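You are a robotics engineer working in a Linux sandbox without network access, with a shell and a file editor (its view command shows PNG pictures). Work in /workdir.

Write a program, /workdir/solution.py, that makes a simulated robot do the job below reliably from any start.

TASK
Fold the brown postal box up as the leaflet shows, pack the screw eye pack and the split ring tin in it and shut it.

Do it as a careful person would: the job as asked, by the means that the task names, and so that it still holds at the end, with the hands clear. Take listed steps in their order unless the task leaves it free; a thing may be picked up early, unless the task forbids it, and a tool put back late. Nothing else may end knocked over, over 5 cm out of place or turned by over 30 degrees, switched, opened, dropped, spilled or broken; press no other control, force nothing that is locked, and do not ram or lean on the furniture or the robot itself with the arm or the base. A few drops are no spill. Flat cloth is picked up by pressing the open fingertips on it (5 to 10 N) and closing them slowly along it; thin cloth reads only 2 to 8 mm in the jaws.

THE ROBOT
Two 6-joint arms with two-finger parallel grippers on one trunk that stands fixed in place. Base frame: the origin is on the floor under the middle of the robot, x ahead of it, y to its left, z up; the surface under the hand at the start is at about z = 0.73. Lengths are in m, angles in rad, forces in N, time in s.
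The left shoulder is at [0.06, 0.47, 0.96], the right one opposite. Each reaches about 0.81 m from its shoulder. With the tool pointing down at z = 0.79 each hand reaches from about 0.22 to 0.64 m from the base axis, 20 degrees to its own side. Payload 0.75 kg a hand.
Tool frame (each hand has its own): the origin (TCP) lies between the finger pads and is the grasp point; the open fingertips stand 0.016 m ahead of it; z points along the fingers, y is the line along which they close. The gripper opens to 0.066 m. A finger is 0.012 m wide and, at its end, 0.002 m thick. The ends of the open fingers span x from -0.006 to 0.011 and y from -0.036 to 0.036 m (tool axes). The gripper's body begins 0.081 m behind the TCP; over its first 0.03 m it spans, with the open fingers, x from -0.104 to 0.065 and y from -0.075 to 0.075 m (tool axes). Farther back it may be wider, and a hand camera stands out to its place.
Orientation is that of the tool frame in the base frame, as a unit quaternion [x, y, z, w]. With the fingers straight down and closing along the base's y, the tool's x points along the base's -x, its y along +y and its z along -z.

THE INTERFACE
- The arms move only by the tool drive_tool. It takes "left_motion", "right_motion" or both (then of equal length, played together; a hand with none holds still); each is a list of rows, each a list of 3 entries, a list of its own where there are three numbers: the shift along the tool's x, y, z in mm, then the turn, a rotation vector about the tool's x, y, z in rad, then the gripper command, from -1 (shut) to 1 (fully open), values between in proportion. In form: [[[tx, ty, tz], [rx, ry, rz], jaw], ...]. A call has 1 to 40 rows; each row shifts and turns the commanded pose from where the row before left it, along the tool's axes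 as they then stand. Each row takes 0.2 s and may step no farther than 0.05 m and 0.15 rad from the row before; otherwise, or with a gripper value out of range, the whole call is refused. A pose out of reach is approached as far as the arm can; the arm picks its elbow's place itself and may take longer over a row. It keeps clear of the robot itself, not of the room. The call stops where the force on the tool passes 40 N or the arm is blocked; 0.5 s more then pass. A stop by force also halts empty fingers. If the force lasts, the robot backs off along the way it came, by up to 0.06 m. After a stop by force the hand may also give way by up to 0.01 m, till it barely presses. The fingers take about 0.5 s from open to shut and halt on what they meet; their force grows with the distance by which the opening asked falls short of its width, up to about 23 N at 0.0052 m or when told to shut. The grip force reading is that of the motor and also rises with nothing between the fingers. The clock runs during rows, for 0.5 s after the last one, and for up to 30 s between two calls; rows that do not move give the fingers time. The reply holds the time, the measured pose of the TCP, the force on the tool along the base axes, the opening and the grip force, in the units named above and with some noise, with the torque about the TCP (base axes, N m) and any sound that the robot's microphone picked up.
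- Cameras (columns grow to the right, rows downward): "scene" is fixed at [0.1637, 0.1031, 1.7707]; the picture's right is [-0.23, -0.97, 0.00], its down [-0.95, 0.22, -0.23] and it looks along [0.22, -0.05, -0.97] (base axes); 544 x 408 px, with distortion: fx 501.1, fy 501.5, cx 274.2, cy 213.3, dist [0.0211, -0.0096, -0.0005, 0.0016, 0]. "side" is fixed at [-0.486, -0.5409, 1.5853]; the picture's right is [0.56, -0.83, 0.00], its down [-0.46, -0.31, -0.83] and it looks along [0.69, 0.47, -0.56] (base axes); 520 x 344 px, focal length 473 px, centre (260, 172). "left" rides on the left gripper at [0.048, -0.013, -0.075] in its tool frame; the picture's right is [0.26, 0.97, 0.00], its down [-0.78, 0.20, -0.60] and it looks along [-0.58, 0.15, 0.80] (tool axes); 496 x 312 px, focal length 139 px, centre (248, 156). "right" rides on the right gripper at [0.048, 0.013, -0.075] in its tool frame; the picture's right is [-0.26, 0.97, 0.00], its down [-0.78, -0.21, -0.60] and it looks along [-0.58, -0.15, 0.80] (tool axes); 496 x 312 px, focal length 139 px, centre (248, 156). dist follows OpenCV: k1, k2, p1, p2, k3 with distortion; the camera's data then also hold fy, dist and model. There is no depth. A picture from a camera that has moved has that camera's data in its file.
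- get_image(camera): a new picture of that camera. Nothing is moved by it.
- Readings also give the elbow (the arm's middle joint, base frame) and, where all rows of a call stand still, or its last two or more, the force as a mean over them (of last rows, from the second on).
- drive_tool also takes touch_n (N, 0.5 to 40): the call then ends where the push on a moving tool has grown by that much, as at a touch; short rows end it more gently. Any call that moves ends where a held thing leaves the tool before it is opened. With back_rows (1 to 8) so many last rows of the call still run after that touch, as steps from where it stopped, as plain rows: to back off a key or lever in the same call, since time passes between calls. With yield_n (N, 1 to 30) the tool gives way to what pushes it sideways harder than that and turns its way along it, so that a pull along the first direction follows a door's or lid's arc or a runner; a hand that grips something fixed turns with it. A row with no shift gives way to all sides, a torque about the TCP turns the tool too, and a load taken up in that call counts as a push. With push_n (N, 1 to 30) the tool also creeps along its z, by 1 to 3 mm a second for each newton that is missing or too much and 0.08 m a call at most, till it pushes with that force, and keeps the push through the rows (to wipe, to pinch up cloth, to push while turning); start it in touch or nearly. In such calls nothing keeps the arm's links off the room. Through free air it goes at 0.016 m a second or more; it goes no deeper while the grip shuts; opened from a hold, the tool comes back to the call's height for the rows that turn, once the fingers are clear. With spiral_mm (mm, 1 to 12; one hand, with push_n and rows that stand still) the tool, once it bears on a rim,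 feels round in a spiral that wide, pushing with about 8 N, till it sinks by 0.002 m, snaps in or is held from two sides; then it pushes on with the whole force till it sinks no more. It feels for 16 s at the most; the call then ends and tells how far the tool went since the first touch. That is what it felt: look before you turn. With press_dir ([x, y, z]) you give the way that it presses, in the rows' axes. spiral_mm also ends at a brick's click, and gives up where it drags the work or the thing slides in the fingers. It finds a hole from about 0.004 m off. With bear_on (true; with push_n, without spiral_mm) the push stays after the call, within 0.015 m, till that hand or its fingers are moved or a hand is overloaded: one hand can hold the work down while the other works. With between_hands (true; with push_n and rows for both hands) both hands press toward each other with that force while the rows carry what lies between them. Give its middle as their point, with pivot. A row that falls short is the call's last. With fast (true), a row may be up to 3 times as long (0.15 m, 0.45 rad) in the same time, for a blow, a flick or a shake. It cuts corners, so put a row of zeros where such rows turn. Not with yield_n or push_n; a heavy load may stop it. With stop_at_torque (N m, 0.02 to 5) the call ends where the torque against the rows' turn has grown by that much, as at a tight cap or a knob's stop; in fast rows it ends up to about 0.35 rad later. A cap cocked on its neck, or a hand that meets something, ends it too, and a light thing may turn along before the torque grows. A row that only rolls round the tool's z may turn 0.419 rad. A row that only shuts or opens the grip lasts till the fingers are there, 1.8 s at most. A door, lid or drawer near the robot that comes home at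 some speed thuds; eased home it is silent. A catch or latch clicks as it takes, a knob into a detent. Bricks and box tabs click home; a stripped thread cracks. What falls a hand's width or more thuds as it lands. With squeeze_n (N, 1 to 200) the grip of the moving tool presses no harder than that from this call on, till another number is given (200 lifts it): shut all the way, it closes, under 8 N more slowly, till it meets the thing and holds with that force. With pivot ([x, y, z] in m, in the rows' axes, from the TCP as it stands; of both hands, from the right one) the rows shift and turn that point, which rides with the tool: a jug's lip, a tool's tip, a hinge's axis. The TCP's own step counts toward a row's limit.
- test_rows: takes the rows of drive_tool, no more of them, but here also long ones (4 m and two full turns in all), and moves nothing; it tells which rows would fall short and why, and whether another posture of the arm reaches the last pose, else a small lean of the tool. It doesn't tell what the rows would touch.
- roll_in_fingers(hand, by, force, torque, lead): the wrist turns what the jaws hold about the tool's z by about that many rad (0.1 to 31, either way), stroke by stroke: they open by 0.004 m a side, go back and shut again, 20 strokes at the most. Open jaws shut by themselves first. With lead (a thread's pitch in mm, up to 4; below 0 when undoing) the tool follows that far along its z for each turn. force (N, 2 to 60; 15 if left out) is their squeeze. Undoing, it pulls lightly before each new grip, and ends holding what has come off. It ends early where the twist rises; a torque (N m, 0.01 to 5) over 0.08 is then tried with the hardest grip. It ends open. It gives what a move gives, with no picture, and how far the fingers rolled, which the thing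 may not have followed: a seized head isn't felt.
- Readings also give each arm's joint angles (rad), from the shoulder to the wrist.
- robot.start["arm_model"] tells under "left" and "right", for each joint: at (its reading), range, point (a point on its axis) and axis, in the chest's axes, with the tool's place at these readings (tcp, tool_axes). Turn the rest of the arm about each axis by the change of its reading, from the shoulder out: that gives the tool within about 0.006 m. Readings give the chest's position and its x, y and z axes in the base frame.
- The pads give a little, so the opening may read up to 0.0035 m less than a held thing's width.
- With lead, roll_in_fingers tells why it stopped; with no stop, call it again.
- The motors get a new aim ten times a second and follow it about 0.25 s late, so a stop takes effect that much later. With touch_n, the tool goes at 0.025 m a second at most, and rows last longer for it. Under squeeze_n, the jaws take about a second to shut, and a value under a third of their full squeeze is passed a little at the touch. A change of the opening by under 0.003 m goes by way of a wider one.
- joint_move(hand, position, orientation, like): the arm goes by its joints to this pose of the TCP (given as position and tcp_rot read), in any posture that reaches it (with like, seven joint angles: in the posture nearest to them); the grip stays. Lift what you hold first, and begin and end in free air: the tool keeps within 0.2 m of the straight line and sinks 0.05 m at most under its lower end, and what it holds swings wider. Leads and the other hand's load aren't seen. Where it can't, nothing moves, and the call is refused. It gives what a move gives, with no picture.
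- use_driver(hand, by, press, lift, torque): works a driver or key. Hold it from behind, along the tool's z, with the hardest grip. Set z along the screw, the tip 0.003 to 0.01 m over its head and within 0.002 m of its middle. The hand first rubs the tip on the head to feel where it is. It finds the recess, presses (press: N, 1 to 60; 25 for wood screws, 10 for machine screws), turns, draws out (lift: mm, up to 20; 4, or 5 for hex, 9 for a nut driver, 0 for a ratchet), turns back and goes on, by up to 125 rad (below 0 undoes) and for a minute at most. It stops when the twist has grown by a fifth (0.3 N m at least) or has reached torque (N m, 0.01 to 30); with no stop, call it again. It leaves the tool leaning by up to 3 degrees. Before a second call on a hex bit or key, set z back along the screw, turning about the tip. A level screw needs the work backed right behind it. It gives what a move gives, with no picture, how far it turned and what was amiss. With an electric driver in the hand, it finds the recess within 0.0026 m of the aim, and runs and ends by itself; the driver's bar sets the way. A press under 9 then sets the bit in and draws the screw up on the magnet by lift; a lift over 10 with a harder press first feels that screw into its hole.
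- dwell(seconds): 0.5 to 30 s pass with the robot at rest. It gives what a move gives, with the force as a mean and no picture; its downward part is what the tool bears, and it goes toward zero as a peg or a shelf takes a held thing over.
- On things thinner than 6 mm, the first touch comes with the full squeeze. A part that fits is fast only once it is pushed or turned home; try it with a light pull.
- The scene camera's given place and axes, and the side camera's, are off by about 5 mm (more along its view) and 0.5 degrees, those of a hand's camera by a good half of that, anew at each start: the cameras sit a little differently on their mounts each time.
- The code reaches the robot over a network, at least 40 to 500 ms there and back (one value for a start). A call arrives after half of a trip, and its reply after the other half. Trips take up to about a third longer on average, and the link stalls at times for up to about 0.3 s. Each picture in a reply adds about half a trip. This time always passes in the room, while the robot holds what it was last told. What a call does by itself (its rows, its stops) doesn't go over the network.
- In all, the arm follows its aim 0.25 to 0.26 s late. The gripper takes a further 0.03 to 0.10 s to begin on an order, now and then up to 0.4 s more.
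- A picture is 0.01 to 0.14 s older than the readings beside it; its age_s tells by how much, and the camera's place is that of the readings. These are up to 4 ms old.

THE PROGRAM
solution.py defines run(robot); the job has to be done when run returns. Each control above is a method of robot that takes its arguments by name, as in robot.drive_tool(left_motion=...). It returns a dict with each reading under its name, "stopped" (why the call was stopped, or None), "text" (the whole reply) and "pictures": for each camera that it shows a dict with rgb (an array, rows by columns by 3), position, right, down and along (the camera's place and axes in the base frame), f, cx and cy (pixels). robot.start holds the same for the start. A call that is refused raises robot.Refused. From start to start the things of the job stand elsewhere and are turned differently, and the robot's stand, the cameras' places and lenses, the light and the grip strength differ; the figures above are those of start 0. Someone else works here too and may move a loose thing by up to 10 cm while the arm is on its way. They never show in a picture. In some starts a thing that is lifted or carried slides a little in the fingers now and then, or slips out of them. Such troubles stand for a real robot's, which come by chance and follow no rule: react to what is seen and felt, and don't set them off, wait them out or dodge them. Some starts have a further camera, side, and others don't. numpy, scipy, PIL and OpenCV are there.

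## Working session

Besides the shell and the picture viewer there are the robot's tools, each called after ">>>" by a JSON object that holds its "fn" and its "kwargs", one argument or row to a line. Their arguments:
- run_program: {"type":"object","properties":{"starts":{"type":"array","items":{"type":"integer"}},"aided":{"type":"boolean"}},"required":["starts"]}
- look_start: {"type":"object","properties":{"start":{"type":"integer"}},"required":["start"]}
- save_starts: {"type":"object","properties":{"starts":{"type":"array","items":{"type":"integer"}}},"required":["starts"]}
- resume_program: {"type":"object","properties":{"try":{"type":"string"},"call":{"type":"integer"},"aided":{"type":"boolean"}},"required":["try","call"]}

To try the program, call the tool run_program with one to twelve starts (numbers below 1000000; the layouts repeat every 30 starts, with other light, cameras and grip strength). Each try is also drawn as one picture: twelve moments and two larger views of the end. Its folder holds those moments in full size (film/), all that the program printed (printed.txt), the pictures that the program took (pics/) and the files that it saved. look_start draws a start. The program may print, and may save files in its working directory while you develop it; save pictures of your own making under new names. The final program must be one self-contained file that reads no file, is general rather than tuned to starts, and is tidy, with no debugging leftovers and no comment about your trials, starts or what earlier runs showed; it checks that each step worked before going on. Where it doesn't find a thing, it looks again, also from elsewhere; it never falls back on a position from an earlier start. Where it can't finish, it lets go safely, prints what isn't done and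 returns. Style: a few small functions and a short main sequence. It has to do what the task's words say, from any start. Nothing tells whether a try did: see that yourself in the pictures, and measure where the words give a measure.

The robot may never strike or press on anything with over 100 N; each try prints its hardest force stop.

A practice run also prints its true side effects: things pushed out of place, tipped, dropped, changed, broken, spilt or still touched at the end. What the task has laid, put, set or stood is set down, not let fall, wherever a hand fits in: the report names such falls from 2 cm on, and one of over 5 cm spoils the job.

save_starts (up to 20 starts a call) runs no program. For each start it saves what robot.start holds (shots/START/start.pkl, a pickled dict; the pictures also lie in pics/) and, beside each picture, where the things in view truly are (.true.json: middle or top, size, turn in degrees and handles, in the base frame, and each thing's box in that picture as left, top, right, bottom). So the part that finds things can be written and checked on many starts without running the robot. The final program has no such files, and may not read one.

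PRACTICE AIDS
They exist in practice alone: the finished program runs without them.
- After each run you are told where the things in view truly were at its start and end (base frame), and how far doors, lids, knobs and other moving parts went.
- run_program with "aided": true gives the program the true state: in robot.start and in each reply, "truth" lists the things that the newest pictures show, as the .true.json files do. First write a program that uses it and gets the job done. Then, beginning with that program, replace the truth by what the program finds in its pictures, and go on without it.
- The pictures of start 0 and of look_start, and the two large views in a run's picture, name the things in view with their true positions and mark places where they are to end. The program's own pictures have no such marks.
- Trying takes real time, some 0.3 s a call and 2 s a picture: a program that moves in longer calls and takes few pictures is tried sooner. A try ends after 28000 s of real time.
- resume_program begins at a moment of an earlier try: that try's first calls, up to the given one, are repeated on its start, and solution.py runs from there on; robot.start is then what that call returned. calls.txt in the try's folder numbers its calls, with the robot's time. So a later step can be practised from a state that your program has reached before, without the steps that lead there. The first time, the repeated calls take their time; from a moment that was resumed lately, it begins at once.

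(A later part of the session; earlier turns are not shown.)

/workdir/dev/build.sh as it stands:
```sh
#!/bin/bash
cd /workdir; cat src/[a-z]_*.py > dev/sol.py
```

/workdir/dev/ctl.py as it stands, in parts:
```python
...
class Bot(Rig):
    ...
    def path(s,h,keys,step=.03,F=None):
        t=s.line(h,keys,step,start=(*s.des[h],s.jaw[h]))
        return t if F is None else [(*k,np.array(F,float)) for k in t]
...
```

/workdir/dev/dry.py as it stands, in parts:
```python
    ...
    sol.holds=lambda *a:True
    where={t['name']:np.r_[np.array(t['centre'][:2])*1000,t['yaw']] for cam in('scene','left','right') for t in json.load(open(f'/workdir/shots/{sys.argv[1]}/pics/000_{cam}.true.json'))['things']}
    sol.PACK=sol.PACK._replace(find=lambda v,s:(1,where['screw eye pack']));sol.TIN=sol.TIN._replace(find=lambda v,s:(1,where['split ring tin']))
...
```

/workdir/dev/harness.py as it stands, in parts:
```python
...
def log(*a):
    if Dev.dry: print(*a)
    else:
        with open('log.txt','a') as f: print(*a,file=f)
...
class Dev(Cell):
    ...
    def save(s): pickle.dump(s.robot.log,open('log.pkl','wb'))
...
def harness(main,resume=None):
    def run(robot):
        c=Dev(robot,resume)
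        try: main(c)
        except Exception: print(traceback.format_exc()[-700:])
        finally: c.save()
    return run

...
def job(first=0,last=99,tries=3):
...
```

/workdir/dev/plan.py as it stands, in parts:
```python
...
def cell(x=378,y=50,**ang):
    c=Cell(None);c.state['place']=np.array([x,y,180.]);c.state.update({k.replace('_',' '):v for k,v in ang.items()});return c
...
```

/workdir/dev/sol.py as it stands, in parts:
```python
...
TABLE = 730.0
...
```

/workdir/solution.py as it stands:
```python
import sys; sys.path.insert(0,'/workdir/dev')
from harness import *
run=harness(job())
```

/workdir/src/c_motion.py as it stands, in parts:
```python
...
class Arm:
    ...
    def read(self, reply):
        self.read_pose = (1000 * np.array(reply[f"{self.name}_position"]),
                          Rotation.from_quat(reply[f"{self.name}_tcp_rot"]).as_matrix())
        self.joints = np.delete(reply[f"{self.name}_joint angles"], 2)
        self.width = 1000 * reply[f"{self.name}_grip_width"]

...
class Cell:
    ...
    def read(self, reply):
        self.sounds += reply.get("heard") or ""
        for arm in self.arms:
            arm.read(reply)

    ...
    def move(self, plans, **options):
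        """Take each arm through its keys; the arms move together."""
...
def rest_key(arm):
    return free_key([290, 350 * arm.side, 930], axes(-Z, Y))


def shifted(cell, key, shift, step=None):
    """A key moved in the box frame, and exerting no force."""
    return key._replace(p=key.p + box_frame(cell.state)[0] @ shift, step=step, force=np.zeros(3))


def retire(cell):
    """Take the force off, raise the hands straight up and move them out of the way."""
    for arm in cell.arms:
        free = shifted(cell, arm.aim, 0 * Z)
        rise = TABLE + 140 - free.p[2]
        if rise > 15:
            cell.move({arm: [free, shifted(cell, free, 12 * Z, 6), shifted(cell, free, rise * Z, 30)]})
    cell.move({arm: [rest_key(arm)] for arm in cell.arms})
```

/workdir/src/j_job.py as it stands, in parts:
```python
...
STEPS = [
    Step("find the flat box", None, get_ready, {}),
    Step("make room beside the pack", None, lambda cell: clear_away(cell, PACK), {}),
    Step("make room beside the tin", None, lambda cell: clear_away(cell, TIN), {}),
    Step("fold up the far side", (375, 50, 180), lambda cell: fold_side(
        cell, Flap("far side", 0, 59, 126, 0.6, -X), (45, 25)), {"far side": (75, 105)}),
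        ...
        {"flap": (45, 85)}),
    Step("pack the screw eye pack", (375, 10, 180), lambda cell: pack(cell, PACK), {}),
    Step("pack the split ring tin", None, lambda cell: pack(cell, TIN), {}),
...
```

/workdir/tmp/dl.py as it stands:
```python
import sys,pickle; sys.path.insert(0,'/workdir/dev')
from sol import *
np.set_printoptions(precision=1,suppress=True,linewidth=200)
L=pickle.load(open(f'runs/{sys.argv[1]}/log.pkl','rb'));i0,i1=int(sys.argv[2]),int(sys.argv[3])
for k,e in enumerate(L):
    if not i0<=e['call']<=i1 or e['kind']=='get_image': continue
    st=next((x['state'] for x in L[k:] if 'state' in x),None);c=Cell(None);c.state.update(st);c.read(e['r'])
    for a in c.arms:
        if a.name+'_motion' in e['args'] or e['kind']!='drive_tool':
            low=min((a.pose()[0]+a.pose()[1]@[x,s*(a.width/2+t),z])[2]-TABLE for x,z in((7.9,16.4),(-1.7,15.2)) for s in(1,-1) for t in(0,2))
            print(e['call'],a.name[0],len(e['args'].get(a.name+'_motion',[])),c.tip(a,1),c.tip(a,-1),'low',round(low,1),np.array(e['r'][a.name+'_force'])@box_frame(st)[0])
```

```bash
cd /workdir; sed -i "s/\.true\.json'))\['things'\]}/.true.json'))['things'] if 'yaw' in t and 'centre' in t}/" dev/dry.py; time python3 dev/dry.py 21
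```

```text
dry ok 797 s
  flick:806/land:795 left leaflet -5
  loosen:1085/flick:807 left leaflet -4
  fold_over:843/land:795 left leaflet -2
  fold_over:844/bend_to:816 hands 18
  fold_over:844/bend_to:820 hands 18
  fold_side:1093/fold_over:846 hands 18
  fold_ear:868/bend_to:816 right near back ear 1; right near side 2; right far back ear 1; right far side 1; left near front ear 1; left near side 2; left far front ear 1; left far side 1
  fold_ear:868/bend_to:820 right near side 2; right near back ear 2; right far side 1; right far back ear 1; left near side 2; left near front ear 2; left far side 1; left far front ear 1
  fold_ears:1102/fold_ear:869 right near side 2; right near back ear 2; right far side 1; right far back ear 1; left near side 2; left near front ear 2; left far side 1; left far front ear 1
  attempt:1205/roll_front:1118 left front wall 2; left wall top 2
  attempt:1205/roll_front:1120 left front wall 1; left wall top 2; left inner wall 1
  bring:1074/drag:749 left wall top 0; left inner wall 0; left front wall 1; right flap 1
  attempt:1207/retire:655 hands 16
  shut:1153/raise_lid:1140 right flap 1
  shut:1153/raise_lid:1142 right flap 1
  shut:1153/raise_lid:1145 right flap 2
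real	0m39.651s
user	0m41.173s
sys	0m0.275s
```

```bash
cd /workdir; python3 - <<'E'
p='src/c_motion.py';s=open(p).read()
s=s.replace('''    cell.move({arm: [rest_key(arm)] for arm in cell.arms})
''','''    for arm in (cell.back, cell.front):
        if np.linalg.norm(arm.aim.p - rest_key(arm).p) > 1:
            cell.move({arm: [rest_key(arm)]})
''')
open(p,'w').write(s)
E
(python3 dev/dry.py 14 | grep -v fold_ear > /tmp/a.txt &  sleep 2; python3 dev/dry.py 17 | grep -v fold_ear > /tmp/b.txt; wait); cat /tmp/a.txt /tmp/b.txt
```

```text
dry ok 838 s
  flick:808/land:797 right leaflet -5
  loosen:1087/flick:809 right leaflet -4
  fold_over:845/land:797 right leaflet -1
  fold_over:846/bend_to:818 hands 18
  fold_over:846/bend_to:822 hands 18
  fold_side:1095/fold_over:848 hands 18
  attempt:1207/roll_front:1120 right front wall 2; right wall top 2
  attempt:1207/roll_front:1122 right front wall 1; right wall top 2; right inner wall 1
  attempt:1209/retire:654 hands 7
  bring:1076/drag:751 right wall top 0; right inner wall 0; right front wall 1; left flap 0
  carry:81/carry:1032 left limit 6
  carry:81/carry:1035 left limit 6
  shut:1155/raise_lid:1142 left flap 2
  shut:1155/raise_lid:1144 left flap 1
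  shut:1155/raise_lid:1147 left flap 2
dry ok 839 s
  pick:79/pick:1007 left leaflet -31; right leaflet -36
  pick:79/pick:1012 left leaflet -82; right leaflet -87
  pick:79/pick:1013 left leaflet -72; right leaflet -87
  carry:81/carry:1029 left leaflet -57; right leaflet -79
  flick:808/land:797 left leaflet -5
  loosen:1087/flick:809 left leaflet -3
  fold_over:845/land:797 left leaflet -1
  fold_over:846/bend_to:818 hands 17
  fold_over:846/bend_to:822 hands 17
  fold_side:1095/fold_over:848 hands 17
  attempt:1207/roll_front:1120 left front wall 2; left wall top 2
  attempt:1207/roll_front:1122 left front wall 1; left wall top 2; left inner wall 1
  bring:1076/drag:751 left wall top 0; left inner wall 0; left front wall 1; right flap 0
  shut:1155/raise_lid:1142 right flap 2
  shut:1155/raise_lid:1144 right flap 1
  shut:1155/raise_lid:1147 right flap 2
```

```bash
cd /workdir; python3 - <<'E'
p='src/c_motion.py';s=open(p).read()
old=s[s.index("    for arm in cell.arms:\n        free = shifted"):s.index("    for arm in (cell.back, cell.front):")]
s=s.replace(old,'''    rises = {arm: TABLE + 140 - arm.aim.p[2] for arm in cell.arms}
    plans = {arm: [shifted(cell, arm.aim, up * Z, step) for up, step in ((0, None), (12, 6), (rise, 30))]
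             for arm, rise in rises.items() if rise > 15}
    if plans:
        cell.move(plans)
''')
open(p,'w').write(s)
p='src/j_job.py';s=open(p).read()
s=s.replace('(375, 10, 180)','(360, 0, 180)')
open(p,'w').write(s)
E
(python3 dev/dry.py 14 | grep -v 'fold_ear\|fold_over\|flick\|roll_front' > /tmp/a.txt &  sleep 2; python3 dev/dry.py 3 | grep -v 'fold_ear\|fold_over\|flick\|roll_front' > /tmp/b.txt; wait); cat /tmp/a.txt /tmp/b.txt
```

```text
dry ok 814 s
  bring:1076/drag:751 right wall top 0; right inner wall 0; right front wall 1; left flap 1
  shut:1155/raise_lid:1142 left flap 1
  shut:1155/raise_lid:1144 left flap 1
  shut:1155/raise_lid:1147 left flap 2
dry ok 813 s
  bring:1076/drag:751 left wall top 0; left inner wall 0; left front wall 1; right flap 1
  shut:1155/raise_lid:1142 right flap 1
  shut:1155/raise_lid:1144 right flap 1
  shut:1155/raise_lid:1147 right flap 2
```

>>> {"fn": "run_program", "kwargs": {
  "starts": [21,0,14,17],
  "aided": true
}}

```text
start 21: the program ran to its end; ended at 516 s after 235 calls; force stops 1, the hardest at 40 N; side effects: none; picture: runs/047_start21/film.png
truly, at the start (base frame, m): brown postal box middle [0.38, 0.053, 0.731], turned -175.0 degrees; screw eye pack middle [0.415, 0.415, 0.738], turned 89.0 degrees; brown postal box inside top [0.38, 0.051, 0.733], turned -175.0 degrees; split ring tin middle [0.426, -0.306, 0.738], turned 172.0 degrees; brown postal box inner wall middle [0.366, 0.214, 0.731], turned to -0.0 degrees (shut 90.0, open 0.0); brown postal box wall top middle [0.369, 0.181, 0.731], turned to -0.0 degrees (shut 90.0, open 0.0); brown postal box front wall middle [0.372, 0.149, 0.731], turned to -0.0 degrees (shut 90.0, open 0.0); brown postal box lid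 middle [0.396, -0.134, 0.731], turned to -0.0 degrees (shut 90.0, open 0.0); brown postal box back wall middle [0.388, -0.043, 0.731], turned to -0.0 degrees (shut 90.0, open 0.0); brown postal box right lid wing middle [0.283, -0.147, 0.731], turned to 0.0 degrees (shut 90.0, open 0.0); brown postal box right back ear middle [0.262, -0.051, 0.731], turned to 0.0 degrees (shut 90.0, open 0.0); brown postal box right front ear middle [0.246, 0.134, 0.731], turned to -0.0 degrees (shut 90.0, open 0.0); brown postal box left front ear middle [0.497, 0.156, 0.731], turned to -0.0 degrees (shut 90.0, open 0.0); brown postal box lid flap middle [0.404, -0.22, 0.731], turned to -0.0 degrees (shut 90.0, open 0.0); brown postal box right side middle [0.254, 0.042, 0.731], turned to -0.0 degrees (shut 90.0, open 0.0); brown postal box left lid wing middle [0.51, -0.127, 0.731], turned to 0.0 degrees (shut 90.0, open 0.0)
truly, at the end (base frame, m): brown postal box middle [0.388, 0.022, 0.732], turned -179.0 degrees; screw eye pack middle [0.415, 0.415, 0.738], turned 89.0 degrees; brown postal box inside top [0.388, 0.02, 0.733], turned -179.0 degrees; split ring tin middle [0.427, -0.474, 0.738], turned 147.0 degrees; brown postal box lid flap middle [0.395, -0.252, 0.732], turned to 1.0 degrees (shut 90.0, open 0.0); brown postal box right lid wing middle [0.279, -0.171, 0.732], turned to 0.1 degrees (shut 90.0, open 0.0); brown postal box wall top middle [0.386, 0.133, 0.775], turned to 28.6 degrees (shut 90.0, open 0.0); brown postal box lid middle [0.393, -0.165, 0.732], turned to -0.1 degrees (shut 90.0, open 0.0); brown postal box inner wall middle [0.386, 0.111, 0.795], turned to 72.5 degrees (shut 90.0, open 0.0); brown postal box front wall middle [0.386, 0.11,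 0.752], turned to 42.7 degrees (shut 90.0, open 0.0); brown postal box right front ear middle [0.32, 0.085, 0.761], turned to 87.2 degrees (shut 90.0, open 0.0); brown postal box left lid wing middle [0.506, -0.166, 0.732], turned to 0.1 degrees (shut 90.0, open 0.0); brown postal box right back ear middle [0.323, -0.044, 0.761], turned to 87.7 degrees (shut 90.0, open 0.0); brown postal box back wall middle [0.391, -0.074, 0.732], turned to 0.0 degrees (shut 90.0, open 0.0); brown postal box left front ear middle [0.455, 0.088, 0.762], turned to 87.9 degrees (shut 90.0, open 0.0); brown postal box right side middle [0.292, 0.02, 0.761], turned to 90.5 degrees (shut 90.0, open 0.0)
truly, parts that move: brown postal box inner wall turns from 90 (shut) to 0 (open) degrees: -0 at the start, -0.6 to 122.3 on the way, 72.5 at the end; brown postal box wall top turns from 90 (shut) to 0 (open) degrees: -0 at the start, -0.6 to 57.9 on the way, 28.6 at the end; brown postal box front wall turns from 90 (shut) to 0 (open) degrees: -0 at the start, -0 to 90.5 on the way, 42.7 at the end; brown postal box lid turns from 90 (shut) to 0 (open) degrees: -0 at the start, -1.7 to -0 on the way, -0.1 at the end; brown postal box back wall turns from 90 (shut) to 0 (open) degrees: -0 at the start, -2.2 to 0.2 on the way, 0 at the end; brown postal box right lid wing turns from 90 (shut) to 0 (open) degrees: 0 at the start, 0 to 0.1 on the way, 0.1 at the end; brown postal box right back ear turns from 90 (shut) to 0 (open) degrees: 0 at the start, -68.8 to 155.8 on the way, 87.7 at the end; brown postal box right front ear turns from 90 (shut) to 0 (open) degrees: -0 at the start, -68.8 to 154.1 on the way, 87.2 at the end
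failed at 7 stopped in row 27 (left hand): the force on the tool passed its limit at 40 N (the readings are from after the stop); the commanded pose is now the measured one

start 0: the program ran to its end; ended at 619 s after 266 calls; force stops 0; side effects: none; picture: runs/047_start0/film.png
truly, at the start (base frame, m): brown postal box middle [0.361, 0.002, 0.731], turned 156.0 degrees; screw eye pack middle [0.524, 0.358, 0.738], turned -108.0 degrees; brown postal box inside top [0.36, 0.0, 0.733], turned 156.0 degrees; split ring tin middle [0.426, -0.312, 0.738], turned 93.0 degrees; brown postal box wall top middle [0.414, 0.12, 0.731], turned to -0.0 degrees (shut 90.0, open 0.0); brown postal box inner wall middle [0.427, 0.149, 0.731], turned to -0.0 degrees (shut 90.0, open 0.0); brown postal box front wall middle [0.4, 0.09, 0.731], turned to -0.0 degrees (shut 90.0, open 0.0); brown postal box left lid wing middle [0.387, -0.219, 0.731], turned to 0.0 degrees (shut 90.0, open 0.0); brown postal box left back ear middle [0.438, -0.134, 0.731], turned to 0.0 degrees (shut 90.0, open 0.0); brown postal box right front ear middle [0.284, 0.138, 0.731], turned to -0.0 degrees (shut 90.0, open 0.0); brown postal box lid middle [0.284, -0.169, 0.731], turned to -0.0 degrees (shut 90.0, open 0.0); brown postal box back wall middle [0.321, -0.086, 0.731], turned to -0.0 degrees (shut 90.0, open 0.0); brown postal box lid flap middle [0.249, -0.248, 0.731], turned to -0.0 degrees (shut 90.0, open 0.0); brown postal box left front ear middle [0.514, 0.035, 0.731], turned to -0.0 degrees (shut 90.0, open 0.0); brown postal box right side middle [0.246, 0.053, 0.731], turned to -0.0 degrees (shut 90.0, open 0.0); brown postal box left side middle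 [0.476, -0.05, 0.731], turned to -0.0 degrees (shut 90.0, open 0.0)
truly, at the end (base frame, m): brown postal box middle [0.385, 0.019, 0.731], turned 180.0 degrees; screw eye pack middle [0.412, 0.485, 0.738], turned -178.0 degrees; brown postal box inside top [0.385, 0.018, 0.733], turned 180.0 degrees; split ring tin middle [0.422, -0.477, 0.738], turned 68.0 degrees; brown postal box lid flap middle [0.384, -0.254, 0.732], turned to 0.1 degrees (shut 90.0, open 0.0); brown postal box right lid wing middle [0.271, -0.171, 0.732], turned to 0.3 degrees (shut 90.0, open 0.0); brown postal box inner wall middle [0.385, 0.179, 0.747], turned to -1.6 degrees (shut 90.0, open 0.0); brown postal box lid middle [0.384, -0.168, 0.732], turned to -0.2 degrees (shut 90.0, open 0.0); brown postal box wall top middle [0.385, 0.148, 0.741], turned to 4.6 degrees (shut 90.0, open 0.0); brown postal box right front ear middle [0.318, 0.084, 0.761], turned to 87.2 degrees (shut 90.0, open 0.0); brown postal box front wall middle [0.385, 0.115, 0.736], turned to 8.2 degrees (shut 90.0, open 0.0); brown postal box left lid wing middle [0.498, -0.171, 0.732], turned to 0.1 degrees (shut 90.0, open 0.0); brown postal box right back ear middle [0.318, -0.045, 0.761], turned to 87.3 degrees (shut 90.0, open 0.0); brown postal box back wall middle [0.384, -0.077, 0.732], turned to 0.1 degrees (shut 90.0, open 0.0); brown postal box left front ear middle [0.453, 0.083, 0.762], turned to 88.3 degrees (shut 90.0, open 0.0); brown postal box right side middle [0.288, 0.02, 0.761], turned to 90.6 degrees (shut 90.0, open 0.0)
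truly, parts that move: brown postal box wall top turns from 90 (shut) to 0 (open) degrees: -0 at the start, -0.6 to 6.9 on the way, 4.6 at the end; brown postal box inner wall turns from 90 (shut) to 0 (open) degrees: -0 at the start, -2 to 0.7 on the way, -1.6 at the end; brown postal box front wall turns from 90 (shut) to 0 (open) degrees: -0 at the start, -0.1 to 21 on the way, 8.2 at the end; brown postal box left lid wing turns from 90 (shut) to 0 (open) degrees: 0 at the start, 0 to 0.2 on the way, 0.1 at the end; brown postal box left back ear turns from 90 (shut) to 0 (open) degrees: 0 at the start, -34 to 153.8 on the way, 87.3 at the end; brown postal box right front ear turns from 90 (shut) to 0 (open) degrees: -0 at the start, -68.1 to 156.7 on the way, 87.2 at the end; brown postal box lid turns from 90 (shut) to 0 (open) degrees: -0 at the start, -0.3 to -0 on the way, -0.2 at the end; brown postal box back wall turns from 90 (shut) to 0 (open) degrees: -0 at the start, -0 to 0.2 on the way, 0.1 at the end
failed at 7 the front wall stands at 10 degrees

start 14: the program ran to its end; ended at 360 s after 144 calls; force stops 0; side effects: none; picture: runs/047_start14/film.png
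truly, at the start (base frame, m): brown postal box middle [0.314, -0.06, 0.731], turned -30.0 degrees; screw eye pack middle [0.464, 0.271, 0.738], turned -25.0 degrees; brown postal box inside top [0.315, -0.059, 0.733], turned -30.0 degrees; split ring tin middle [0.422, -0.434, 0.738], turned 95.0 degrees; brown postal box right front ear middle [0.376, -0.204, 0.731], turned to -0.0 degrees (shut 90.0, open 0.0); brown postal box right side middle [0.423, -0.124, 0.731], turned to -0.0 degrees (shut 90.0, open 0.0); brown postal box inner wall middle [0.233, -0.199, 0.731], turned to 0.0 degrees (shut 90.0, open 0.0); brown postal box wall top middle [0.249, -0.171, 0.731], turned to 0.0 degrees (shut 90.0, open 0.0); brown postal box front wall middle [0.266, -0.143, 0.731], turned to -0.0 degrees (shut 90.0, open 0.0); brown postal box left back ear middle [0.253, 0.084, 0.731], turned to 0.0 degrees (shut 90.0, open 0.0); brown postal box left side middle [0.206, 0.004, 0.731], turned to -0.0 degrees (shut 90.0, open 0.0); brown postal box back wall middle [0.363, 0.023, 0.731], turned to -0.0 degrees (shut 90.0, open 0.0); brown postal box left lid wing middle [0.313, 0.162, 0.731], turned to 0.0 degrees (shut 90.0, open 0.0); brown postal box lid middle [0.409, 0.101, 0.731], turned to -0.0 degrees (shut 90.0, open 0.0); brown postal box left front ear middle [0.159, -0.076, 0.731], turned to -0.0 degrees (shut 90.0, open 0.0); brown postal box right back ear middle [0.47, -0.044, 0.731], turned to 0.0 degrees (shut 90.0, open 0.0)
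truly, at the end (base frame, m): brown postal box middle [0.418, -0.006, 0.731], turned 6.0 degrees; screw eye pack middle [0.416, 0.484, 0.738], turned 1.0 degrees; brown postal box inside top [0.418, -0.005, 0.733], turned 6.0 degrees; split ring tin middle [0.422, -0.434, 0.738], turned 95.0 degrees; brown postal box lid flap middle [0.388, 0.266, 0.732], turned to 0.2 degrees (shut 90.0, open 0.0); brown postal box left lid wing middle [0.284, 0.17, 0.732], turned to 0.1 degrees (shut 90.0, open 0.0); brown postal box lid middle [0.398, 0.18, 0.732], turned to -0.0 degrees (shut 90.0, open 0.0); brown postal box left front ear middle [0.317, -0.106, 0.761], turned to -32.2 degrees (shut 90.0, open 0.0); brown postal box inner wall middle [0.436, -0.167, 0.732], turned to 0.1 degrees (shut 90.0, open 0.0); brown postal box wall top middle [0.432, -0.135, 0.732], turned to 0.2 degrees (shut 90.0, open 0.0); brown postal box left back ear middle [0.298, 0.069, 0.761], turned to -32.2 degrees (shut 90.0, open 0.0); brown postal box right lid wing middle [0.51, 0.196, 0.732], turned to 0.3 degrees (shut 90.0, open 0.0); brown postal box front wall middle [0.429, -0.102, 0.732], turned to -0.0 degrees (shut 90.0, open 0.0); brown postal box back wall middle [0.408, 0.089, 0.732], turned to 0.0 degrees (shut 90.0, open 0.0); brown postal box left side middle [0.323, -0.017, 0.761], turned to 91.8 degrees (shut 90.0, open 0.0); brown postal box right back ear middle [0.517, 0.096, 0.76], turned to -23.0 degrees (shut 90.0, open 0.0)
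truly, parts that move: brown postal box right front ear turns from 90 (shut) to 0 (open) degrees: -0 at the start, -41.9 to 0.2 on the way, -23 at the end; brown postal box right side turns from 90 (shut) to 0 (open) degrees: -0 at the start, -0 to 150.8 on the way, 86.9 at the end; brown postal box inner wall turns from 90 (shut) to 0 (open) degrees: 0 at the start, 0 to 0.1 on the way, 0.1 at the end; brown postal box wall top turns from 90 (shut) to 0 (open) degrees: 0 at the start, 0 to 0.5 on the way, 0.2 at the end; brown postal box front wall turns from 90 (shut) to 0 (open) degrees: -0 at the start, -0.1 to 0.4 on the way, -0 at the end; brown postal box left back ear turns from 90 (shut) to 0 (open) degrees: 0 at the start, -62.3 to 0.1 on the way, -32.2 at the end; brown postal box left side turns from 90 (shut) to 0 (open) degrees: -0 at the start, -0 to 156.4 on the way, 91.8 at the end; brown postal box back wall turns from 90 (shut) to 0 (open) degrees: -0 at the start, -0.1 to 0.3 on the way, 0 at the end
failed at 4 the near side stands at 74 degrees

start 17: the program ran to its end; ended at 157 s after 64 calls; force stops 0; side effects: none; picture: runs/047_start17/film.png
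truly, at the start (base frame, m): brown postal box middle [0.456, -0.148, 0.731], turned -176.0 degrees; screw eye pack middle [0.603, 0.249, 0.738], turned -59.0 degrees; brown postal box inside top [0.456, -0.149, 0.733], turned -176.0 degrees; split ring tin middle [0.592, -0.484, 0.738], turned -175.0 degrees; brown postal box right front ear middle [0.324, -0.064, 0.731], turned to -0.0 degrees (shut 90.0, open 0.0); brown postal box inner wall middle [0.445, 0.013, 0.731], turned to -0.0 degrees (shut 90.0, open 0.0); brown postal box wall top middle [0.447, -0.019, 0.731], turned to -0.0 degrees (shut 90.0, open 0.0); brown postal box right side middle [0.33, -0.156, 0.731], turned to -0.0 degrees (shut 90.0, open 0.0); brown postal box front wall middle [0.45, -0.052, 0.731], turned to -0.0 degrees (shut 90.0, open 0.0); brown postal box right back ear middle [0.337, -0.249, 0.731], turned to 0.0 degrees (shut 90.0, open 0.0); brown postal box left front ear middle [0.575, -0.047, 0.731], turned to -0.0 degrees (shut 90.0, open 0.0); brown postal box back wall middle [0.463, -0.244, 0.731], turned to -0.0 degrees (shut 90.0, open 0.0)
truly, at the end (base frame, m): brown postal box middle [0.456, -0.148, 0.731], turned -176.0 degrees; screw eye pack middle [0.603, 0.249, 0.738], turned -59.0 degrees; brown postal box inside top [0.456, -0.149, 0.733], turned -176.0 degrees; split ring tin middle [0.592, -0.484, 0.738], turned -175.0 degrees; brown postal box right lid wing middle [0.356, -0.345, 0.731], turned to 0.0 degrees (shut 90.0, open 0.0); brown postal box right back ear middle [0.337, -0.249, 0.731], turned to 0.0 degrees (shut 90.0, open 0.0); brown postal box lid middle [0.469, -0.335, 0.731], turned to -0.0 degrees (shut 90.0, open 0.0); brown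 postal box right side middle [0.33, -0.156, 0.731], turned to -0.0 degrees (shut 90.0, open 0.0); brown postal box lid flap middle [0.475, -0.421, 0.731], turned to -0.0 degrees (shut 90.0, open 0.0); brown postal box back wall middle [0.463, -0.244, 0.731], turned to -0.0 degrees (shut 90.0, open 0.0); brown postal box right front ear middle [0.324, -0.064, 0.731], turned to -0.0 degrees (shut 90.0, open 0.0); brown postal box left lid wing middle [0.582, -0.33, 0.731], turned to 0.0 degrees (shut 90.0, open 0.0); brown postal box left back ear middle [0.588, -0.232, 0.731], turned to 0.0 degrees (shut 90.0, open 0.0); brown postal box front wall middle [0.45, -0.052, 0.731], turned to -0.0 degrees (shut 90.0, open 0.0); brown postal box left side middle [0.582, -0.139, 0.731], turned to -0.0 degrees (shut 90.0, open 0.0); brown postal box wall top middle [0.447, -0.019, 0.731], turned to -0.0 degrees (shut 90.0, open 0.0)
truly, parts that move: brown postal box right front ear turns from 90 (shut) to 0 (open) degrees: -0 at the start, -0 to -0 on the way, -0 at the end; brown postal box inner wall turns from 90 (shut) to 0 (open) degrees: -0 at the start, -0 to -0 on the way, -0 at the end; brown postal box wall top turns from 90 (shut) to 0 (open) degrees: -0 at the start, -0 to -0 on the way, -0 at the end; brown postal box right side turns from 90 (shut) to 0 (open) degrees: -0 at the start, -0 to -0 on the way, -0 at the end; brown postal box front wall turns from 90 (shut) to 0 (open) degrees: -0 at the start, -0 to -0 on the way, -0 at the end; brown postal box right back ear turns from 90 (shut) to 0 (open) degrees: 0 at the start, 0 to 0 on the way, 0 at the end; brown postal box left front ear turns from 90 (shut) to 0 (open) degrees: -0 at the start, -0 to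 -0 on the way, -0 at the end; brown postal box back wall turns from 90 (shut) to 0 (open) degrees: -0 at the start, -0 to -0 on the way, -0 at the end
failed at 1 the screw eye pack is not where it was seen
```

```bash
cd /workdir; for s in 21 0 14 17; do echo "== $s"; cut -c1-170 runs/047_start$s/log.txt | grep -v MARK; done
```

```text
== 21
[0] find the flat box
  look 28 [380.  47. 184.] off [-0.3 -6.2  0.8] 
  look 31 [380.  47. 184.] off [-0.3 -6.1  0.8] 
[1] make room beside the pack
  locate 35 screw eye pack [417.2 406.7  88. ] [415. 415.   8.  89.   0.]
  look 38 [380.  46. 184.] off [-0.7 -6.6  0.9] 
[2] make room beside the tin
  locate 42 split ring tin [ 420.  -312.9    0. ] [ 426. -306.    8.  172.    0.]
  pick 46 w 52.2 tip [ 422.6 -312.4    3.8] [ 427. -307.    9.  172.    0.]
  look 53 [380.  47. 184.] off [-0.3 -6.2  0.8] 
[3] fold up the far side
  look 62 [381.  47. 182.] off [ 0.4 -5.7  0.6] 
  look 69 [375.  50. 184.] off [ 0.1 -5.3  0.8] fs=11/13
  look 81 [374.  49. 184.] off [-0.3 -5.7  0.6] fs=86/86 ffe=-13 fbe=-13
[4] fold up the near side
  look 90 [420.   1. 175.] off [ 0.9 -6.6  1.6] 
  look 97 [425.   1. 173.] off [ 0.2 -6.4  0.7] ns=9/9
  look 109 [426.  -1. 173.] off [ 1.  -6.8  1.6] ns=91/89 nfe=-36 nbe=-36
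[5] fold in the back ears
  look 118 [394.  17. 179.] off [ 0.4 -5.9  1.4] 
  look 127 [384.  21. 180.] off [-0.4 -6.   1.3] 
  look 154 [383.  21. 180.] off [-0.  -6.4  1.3] ns=82 nbe=89 fs=83 fbe=87
[6] fold in the front ears
  look 183 [383.  21. 180.] off [ 0.3 -5.4  1.4] ns=92 nfe=86 fs=81 ffe=88
[7] roll the front wall over
  look 190 [382.  20. 180.] off [ 0.2 -6.   1.3] fw=1/1
  look 196 [382.  19. 180.] off [ 0.4 -6.6  1.4] fw=23/26 wt=4
  ! 200 stopped in row 4 (left hand): the held thing left the tool; the commanded pose is now the measured one []
  ! 202 stopped in row 3 (left hand): the held thing left the tool; the commanded pose is now the measured one []
  TROUBLE stopped in row 3 (left hand): the held thing left the tool; the commanded pose is now the measured one
[7] roll the front wall over
  ! 203 stopped in row 2 (left hand): the held thing left the tool; the commanded pose is now the measured one []
  look 208 [382. 118. 180.] off [ 1.9 -5.7  0.9] fw=50/47 wt=28 iw=73 bw=-2 fs=87
  TROUBLE stopped in row 2 (left hand): the held thing left the tool; the commanded pose is now the measured one
[7] roll the front wall over
  look 217 [387.  32. 181.] off [-0.3 -6.2  1.3] bw=-0
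  look 226 [386.  19. 181.] off [-1.2 -5.6  1. ] 
  ! 229 stopped in row 27 (left hand): the force on the tool passed its limit at 40 N (the readings are from after the stop); the commanded pose is now the measured one [
  look 235 [389.  16. 180.] off [ 0.6 -5.9  0.8] fw=43/36
  TROUBLE stopped in row 27 (left hand): the force on the tool passed its limit at 40 N (the readings are from after the stop); the commanded pose is now the measured one
== 0
[0] find the flat box
  look 28 [362.  -2. 155.] off [ 2.3 -3.2  0.7] 
  look 31 [362.  -2. 155.] off [ 2.2 -3.2  0.7] 
[1] make room beside the pack
  locate 35 screw eye pack [527.2 351.2 252. ] [ 524.  358.    8. -108.    0.]
  pick 39 w 47.5 tip [529.1 353.4   2.6] [ 525.  358.    9. -108.    0.]
  look 46 [362.  -2. 155.] off [ 2.2 -3.2  0.7] 
[2] make room beside the tin
  locate 50 split ring tin [ 422.9 -317.4    0. ] [ 426. -312.    8.   93.    0.]
  pick 54 w 52.8 tip [ 422.9 -315.7    2.8] [ 426. -311.    9.   93.    0.]
  look 61 [362.  -2. 155.] off [ 2.2 -3.2  0.7] 
[3] fold up the far side
  look 70 [374.  48. 174.] off [ 2.  -3.2  0.7] 
  look 79 [374.  50. 178.] off [ 1.2 -4.   0.7] 
  look 86 [368.  52. 179.] off [ 1.9 -4.1  0.6] fs=11/14
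  look 98 [368.  52. 180.] off [ 0.8 -3.8  0.3] fs=87/88 ffe=-15 fbe=-15
[4] fold up the near side
  look 107 [416.   2. 176.] off [ 1.6 -3.5  0.3] 
  look 114 [421.   1. 173.] off [ 1.  -4.8  0.7] ns=1/-1
  look 120 [426.   1. 171.] off [ 2.3 -4.8  0.7] ns=22/20
  look 132 [425.   0. 172.] off [ 1.9 -3.6  0.1] ns=92/83 nfe=-36 nbe=-36
[5] fold in the back ears
  look 141 [395.  18. 178.] off [ 2.2 -3.7  0.4] 
  look 150 [388.  19. 179.] off [ 1.9 -3.5  0.1] 
  look 177 [387.  19. 179.] off [ 1.  -4.1  1.1] ns=82 nbe=88 fs=81 fbe=88
[6] fold in the front ears
  look 206 [386.  19. 179.] off [ 1.4 -3.5  0.2] ns=92 nfe=87 fs=88 ffe=88
[7] roll the front wall over
  look 213 [386.  17. 179.] off [ 0.6 -4.2  1. ] fw=1/46
  look 226 [386.  18. 179.] off [ 1.2 -3.2  1. ] fw=0/4
  TROUBLE the front wall stands at 4 degrees
[7] roll the front wall over
  look 233 [385.  16. 179.] off [ 0.4 -4.7  0.8] fw=1/12
  look 246 [386.  17. 179.] off [ 0.9 -3.4  0.8] fw=0/3
  TROUBLE the front wall stands at 3 degrees
[7] roll the front wall over
  look 253 [387.  90. 178.] off [-0.7 71.5  2.2] fw=21/51 wt=7
  look 266 [385.  16. 179.] off [ 0.5 -3.1  0.7] fw=8/10 wt=5
  TROUBLE the front wall stands at 10 degrees
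== 14
[0] find the flat box
  look 28 [319. -60. 330.] off [ 4.4 -2.2  0.4] 
  look 31 [319. -60. 330.] off [ 4.4 -2.2  0.4] 
[1] make room beside the pack
  locate 35 screw eye pack [466.2 270.5 332. ] [464. 271.   8. -25.   0.]
  pick 39 w 47.4 tip [467.  269.    4.2] [464. 271.   8. -25.   0.]
  look 46 [319. -60. 330.] off [ 4.2 -2.1  0.5] 
[2] make room beside the tin
  locate 50 split ring tin [ 429.7 -435.5    0. ] [ 422. -434.    8.   95.    0.]
  look 53 [319. -60. 330.] off [ 4.1 -2.4  0.4] 
[3] fold up the far side
  look 62 [375. -48. 355.] off [ 5.  -0.6 -0. ] 
  look 71 [376. -49. 358.] off [ 4.3  0.  -0.2] 
  look 78 [371. -53. 357.] off [ 3.7  0.5 -0. ] fs=12/11
  look 90 [372. -53. 357.] off [ 4.9 -0.5  0.1] fs=88/89 ffe=-23 fbe=-23
[4] fold up the near side
  look 99 [418.  -3. 365.] off [5.1 0.9 0. ] 
  look 106 [421.  -5. 366.] off [ 3.5  1.5 -0.2] ns=13/14
  look 118 [422.  -4. 366.] off [ 5.1  0.9 -0.3] ns=91/114 nfe=-32 nbe=-32
  TROUBLE the near side stands at 114 degrees
[4] fold up the near side
  look 131 [422.  -5. 366.] off [ 4.4  0.9 -0.3] ns=85/74
  TROUBLE the near side stands at 74 degrees
[4] fold up the near side
  look 144 [424.  -7. 367.] off [ 6.   1.2 -0.6] ns=92/74
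  TROUBLE the near side stands at 74 degrees
== 17
[0] find the flat box
  look 28 [ 462. -152.  183.] off [ 5.4 -4.7  1.2] 
  look 31 [ 462. -152.  183.] off [ 5.5 -4.8  1.1] 
[1] make room beside the pack
  locate 35 screw eye pack [612.6 234.5 300. ] [603. 249.   8. -59.   0.]
  look 42 [ 461. -153.  183.] off [ 4.9 -4.9  1.2] 
  TROUBLE the screw eye pack is not where it was seen
[1] make room beside the pack
  locate 46 screw eye pack [612.  234.4 300. ] [603. 249.   8. -59.   0.]
  look 53 [ 461. -153.  183.] off [ 4.6 -5.   1.3] 
  TROUBLE the screw eye pack is not where it was seen
[1] make room beside the pack
  locate 57 screw eye pack [612.3 234.6 300. ] [603. 249.   8. -59.   0.]
  look 64 [ 461. -153.  183.] off [ 4.8 -5.   1.3] 
  TROUBLE the screw eye pack is not where it was seen
```

```bash
cd /workdir; ls runs/047_start17/pics | head -40 | tr '\n' ' '; cat > tmp/pic.py <<'E'
# montage of logged pictures by call number, with the believed outline: pic.py RUN calls...
import sys,pickle; sys.path.insert(0,'/workdir/dev')
from sol import *
from PIL import Image,ImageDraw
L={e['call']:e for e in pickle.load(open(f'runs/{sys.argv[1]}/log.pkl','rb'))}
ims=[]
for a in sys.argv[2:]:
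    e=L[int(a)];cam=e['args']['camera'];im=Image.fromarray(np.uint8(e['r']['pictures'][cam]['rgb']));ImageDraw.Draw(im).text((2,2),f'{a} {cam}',fill='yellow');ims.append(im)
cols=min(3,len(ims));M=Image.new('RGB',(544*cols,408*((len(ims)+cols-1)//cols)))
for k,i in enumerate(ims): M.paste(i,(k%cols*544,k//cols*408))
M.save('tmp/m.png')
E
python3 tmp/pic.py 047_start17 33 34 37; cp tmp/m.png tmp/m1.png;  python3 tmp/pic.py 047_start0 211 212 213 251 252 253
```

```text
000_left.json 000_left.png 000_right.json 000_right.png 000_scene.json 000_scene.png 000_side.json 000_side.png 004_scene.json 004_scene.png 006_left.json 006_left.png 009_left.json 009_left.png 011_left.json 011_left.png 014_left.json 014_left.png 017_left.json 017_left.png 021_right.json 021_right.png 023_right.json 023_right.png 026_right.json 026_right.png 028_right.json 028_right.png 031_right.json 031_right.png 033_scene.json 033_scene.png 034_left.json 034_left.png 035_right.json 035_right.png 036_scene.json 036_scene.png 037_left.json 037_left.png 
```

View /workdir/tmp/m1.png

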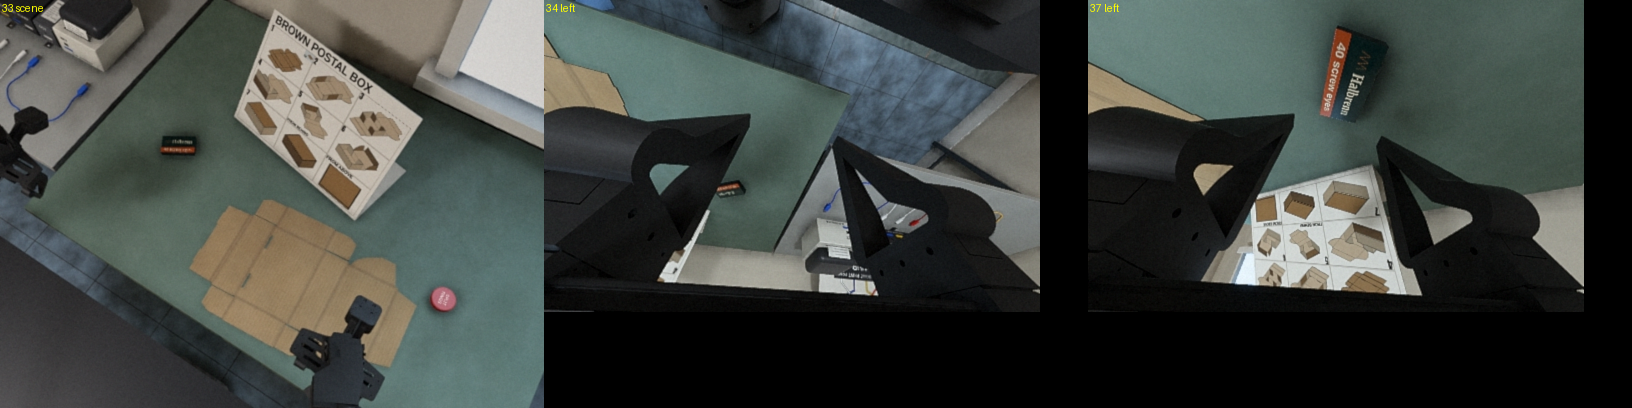

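View /workdir/tmp/m.png

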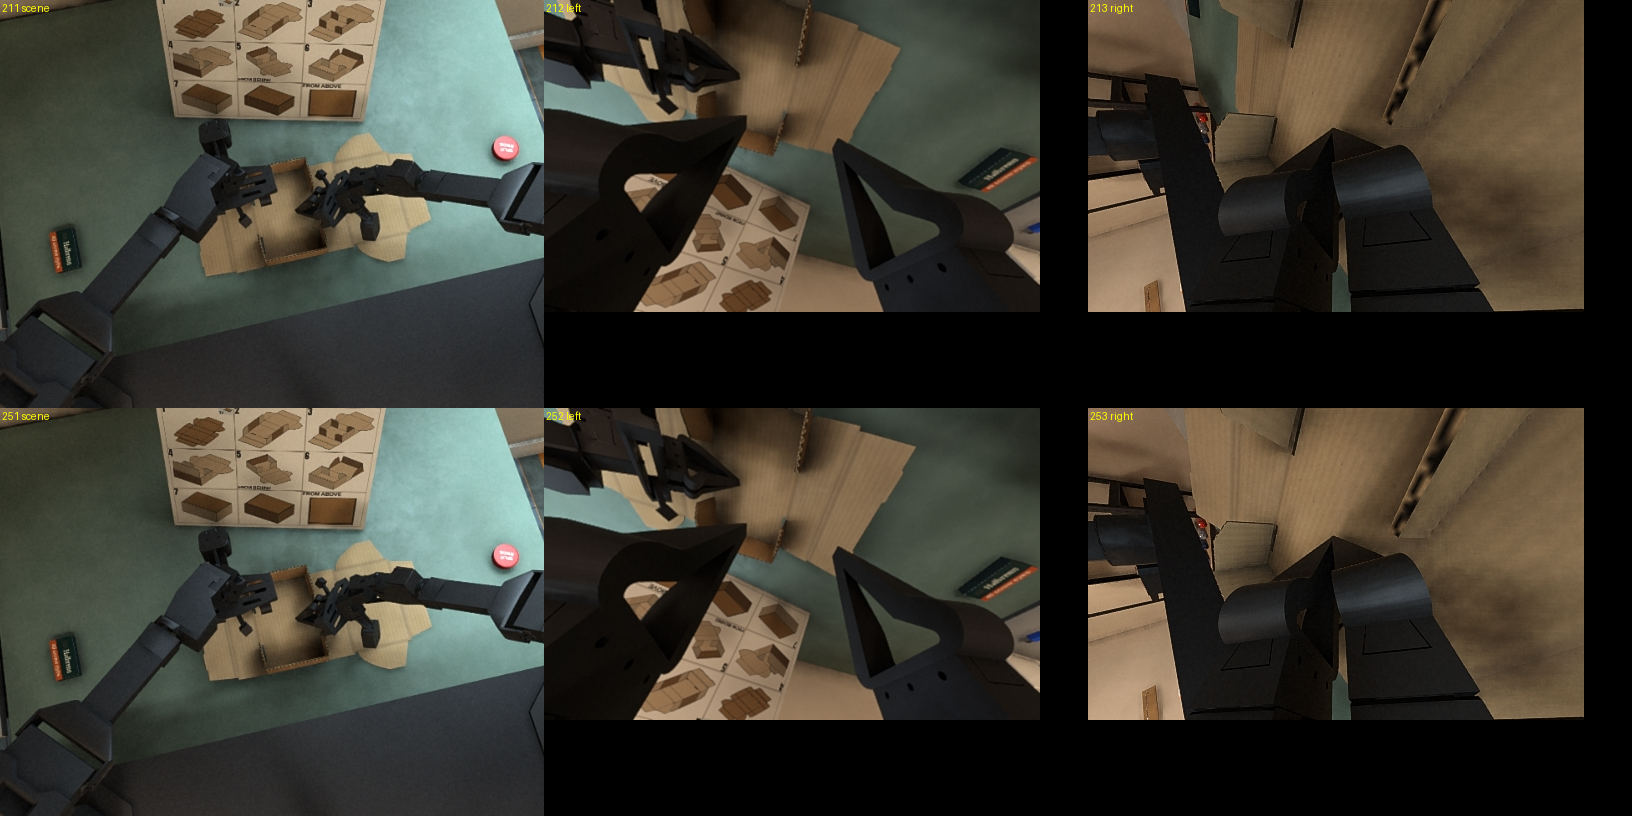

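```bash
cd /workdir; python3 tmp/dl.py 047_start21 196 204; python3 - <<'E'
import pickle
L=pickle.load(open('runs/047_start21/log.pkl','rb'))
for e in L:
    if 198<=e['call']<=204: print(e['call'],e['r']['left_grip_width'],e['r']['left_grasp_force'],[round(r[2],2) for r in e['args'].get('left_motion',[])][-8:],e['r']['time'],{t['name'][17:]:t['now'] for t in e['r'].get('truth',[]) if 'wall' in t['name']})
E
ls runs/047_start21/film
```

```text
197 l 13 [  -1.8 -188.4   31.4] [  -1.8 -187.    32.8] low 30.4 [ 5.4 -1.4  4.9]
198 l 30 [  1.7 -68.6  33.9] [  2.  -36.3  34.8] low 33.3 [ 3.1 -0.6 22.7]
199 l 4 [  1.9 -68.2  27. ] [  2.1 -47.9  27.3] low 26.6 [  9.9 -10.   31. ]
200 l 4 [  0.9 -70.3   9.4] [  0.9 -53.6   9.5] low 9.0 [-0.8  1.5 -1.2]
201 l 11 [ -4.1 -66.  135.5] [ -4.2 -55.3 135.7] low 135.0 [-6.5  6.6 -3.7]
201 r 11 [ -8.9  16.6 170.7] [ -7.6  15.6 171.9] low 168.2 [-1.4 -3.5 -4.2]
202 r 21 [-13.1  27.5 174.2] [ -4.6  22.1 180.4] low 171.5 [5.6 7.5 2.2]
203 r 15 [ -5.2  22.5 164.7] [ -3.8  21.5 165.7] low 162.1 [-2.3 -2.7 -5.1]
204 r 21 [ 87.4 333.6 193.6] [ 87.9 401.5 191.2] low 190.6 [-5.5 -5.1 -0.2]
198 0.0303 25.3 [0.79, 0.7, 0.56, 0.37, 0.13, -0.11, -0.39, -0.67] 444.0 {'inner wall': 107.6, 'wall top': 35.5, 'front wall': 89.1, 'back wall': 0.1}
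199 0.0183 26.2 [-1.0, -1.0, -1.0, -1.0] 445.5 {'inner wall': 116.2, 'front wall': 89.7, 'wall top': 47.1, 'back wall': 0.1}
200 0.0147 0.4 [-0.82, -0.64, -0.64, -0.64] 447.2 {'front wall': 90.3, 'inner wall': 119.6, 'wall top': 55.2, 'back wall': 0.1}
201 0.0087 10.4 [-0.55, -0.55, -0.55, -0.55, -0.55, -0.55, -0.55, -0.55] 450.6 {'front wall': 90.5, 'inner wall': 121.3, 'wall top': 57.9, 'back wall': -1.2}
202 0.0186 3.8 [] 451.6 {'front wall': 90.0, 'inner wall': 119.2, 'wall top': 48.9, 'back wall': -2.0}
203 0.0177 3.3 [] 452.5 {'front wall': 89.9, 'inner wall': 118.8, 'wall top': 48.4, 'back wall': -1.2}
204 0.0159 4.6 [] 457.3 {'front wall': 90.3, 'inner wall': 122.3, 'wall top': 48.7, 'back wall': -2.2}
00_0s.png
01_40s.png
02_75s.png
03_103s.png
04_146s.png
05_192s.png
06_224s.png
07_298s.png
08_397s.png
09_457s.png
10_488s.png
11_516s.png
```

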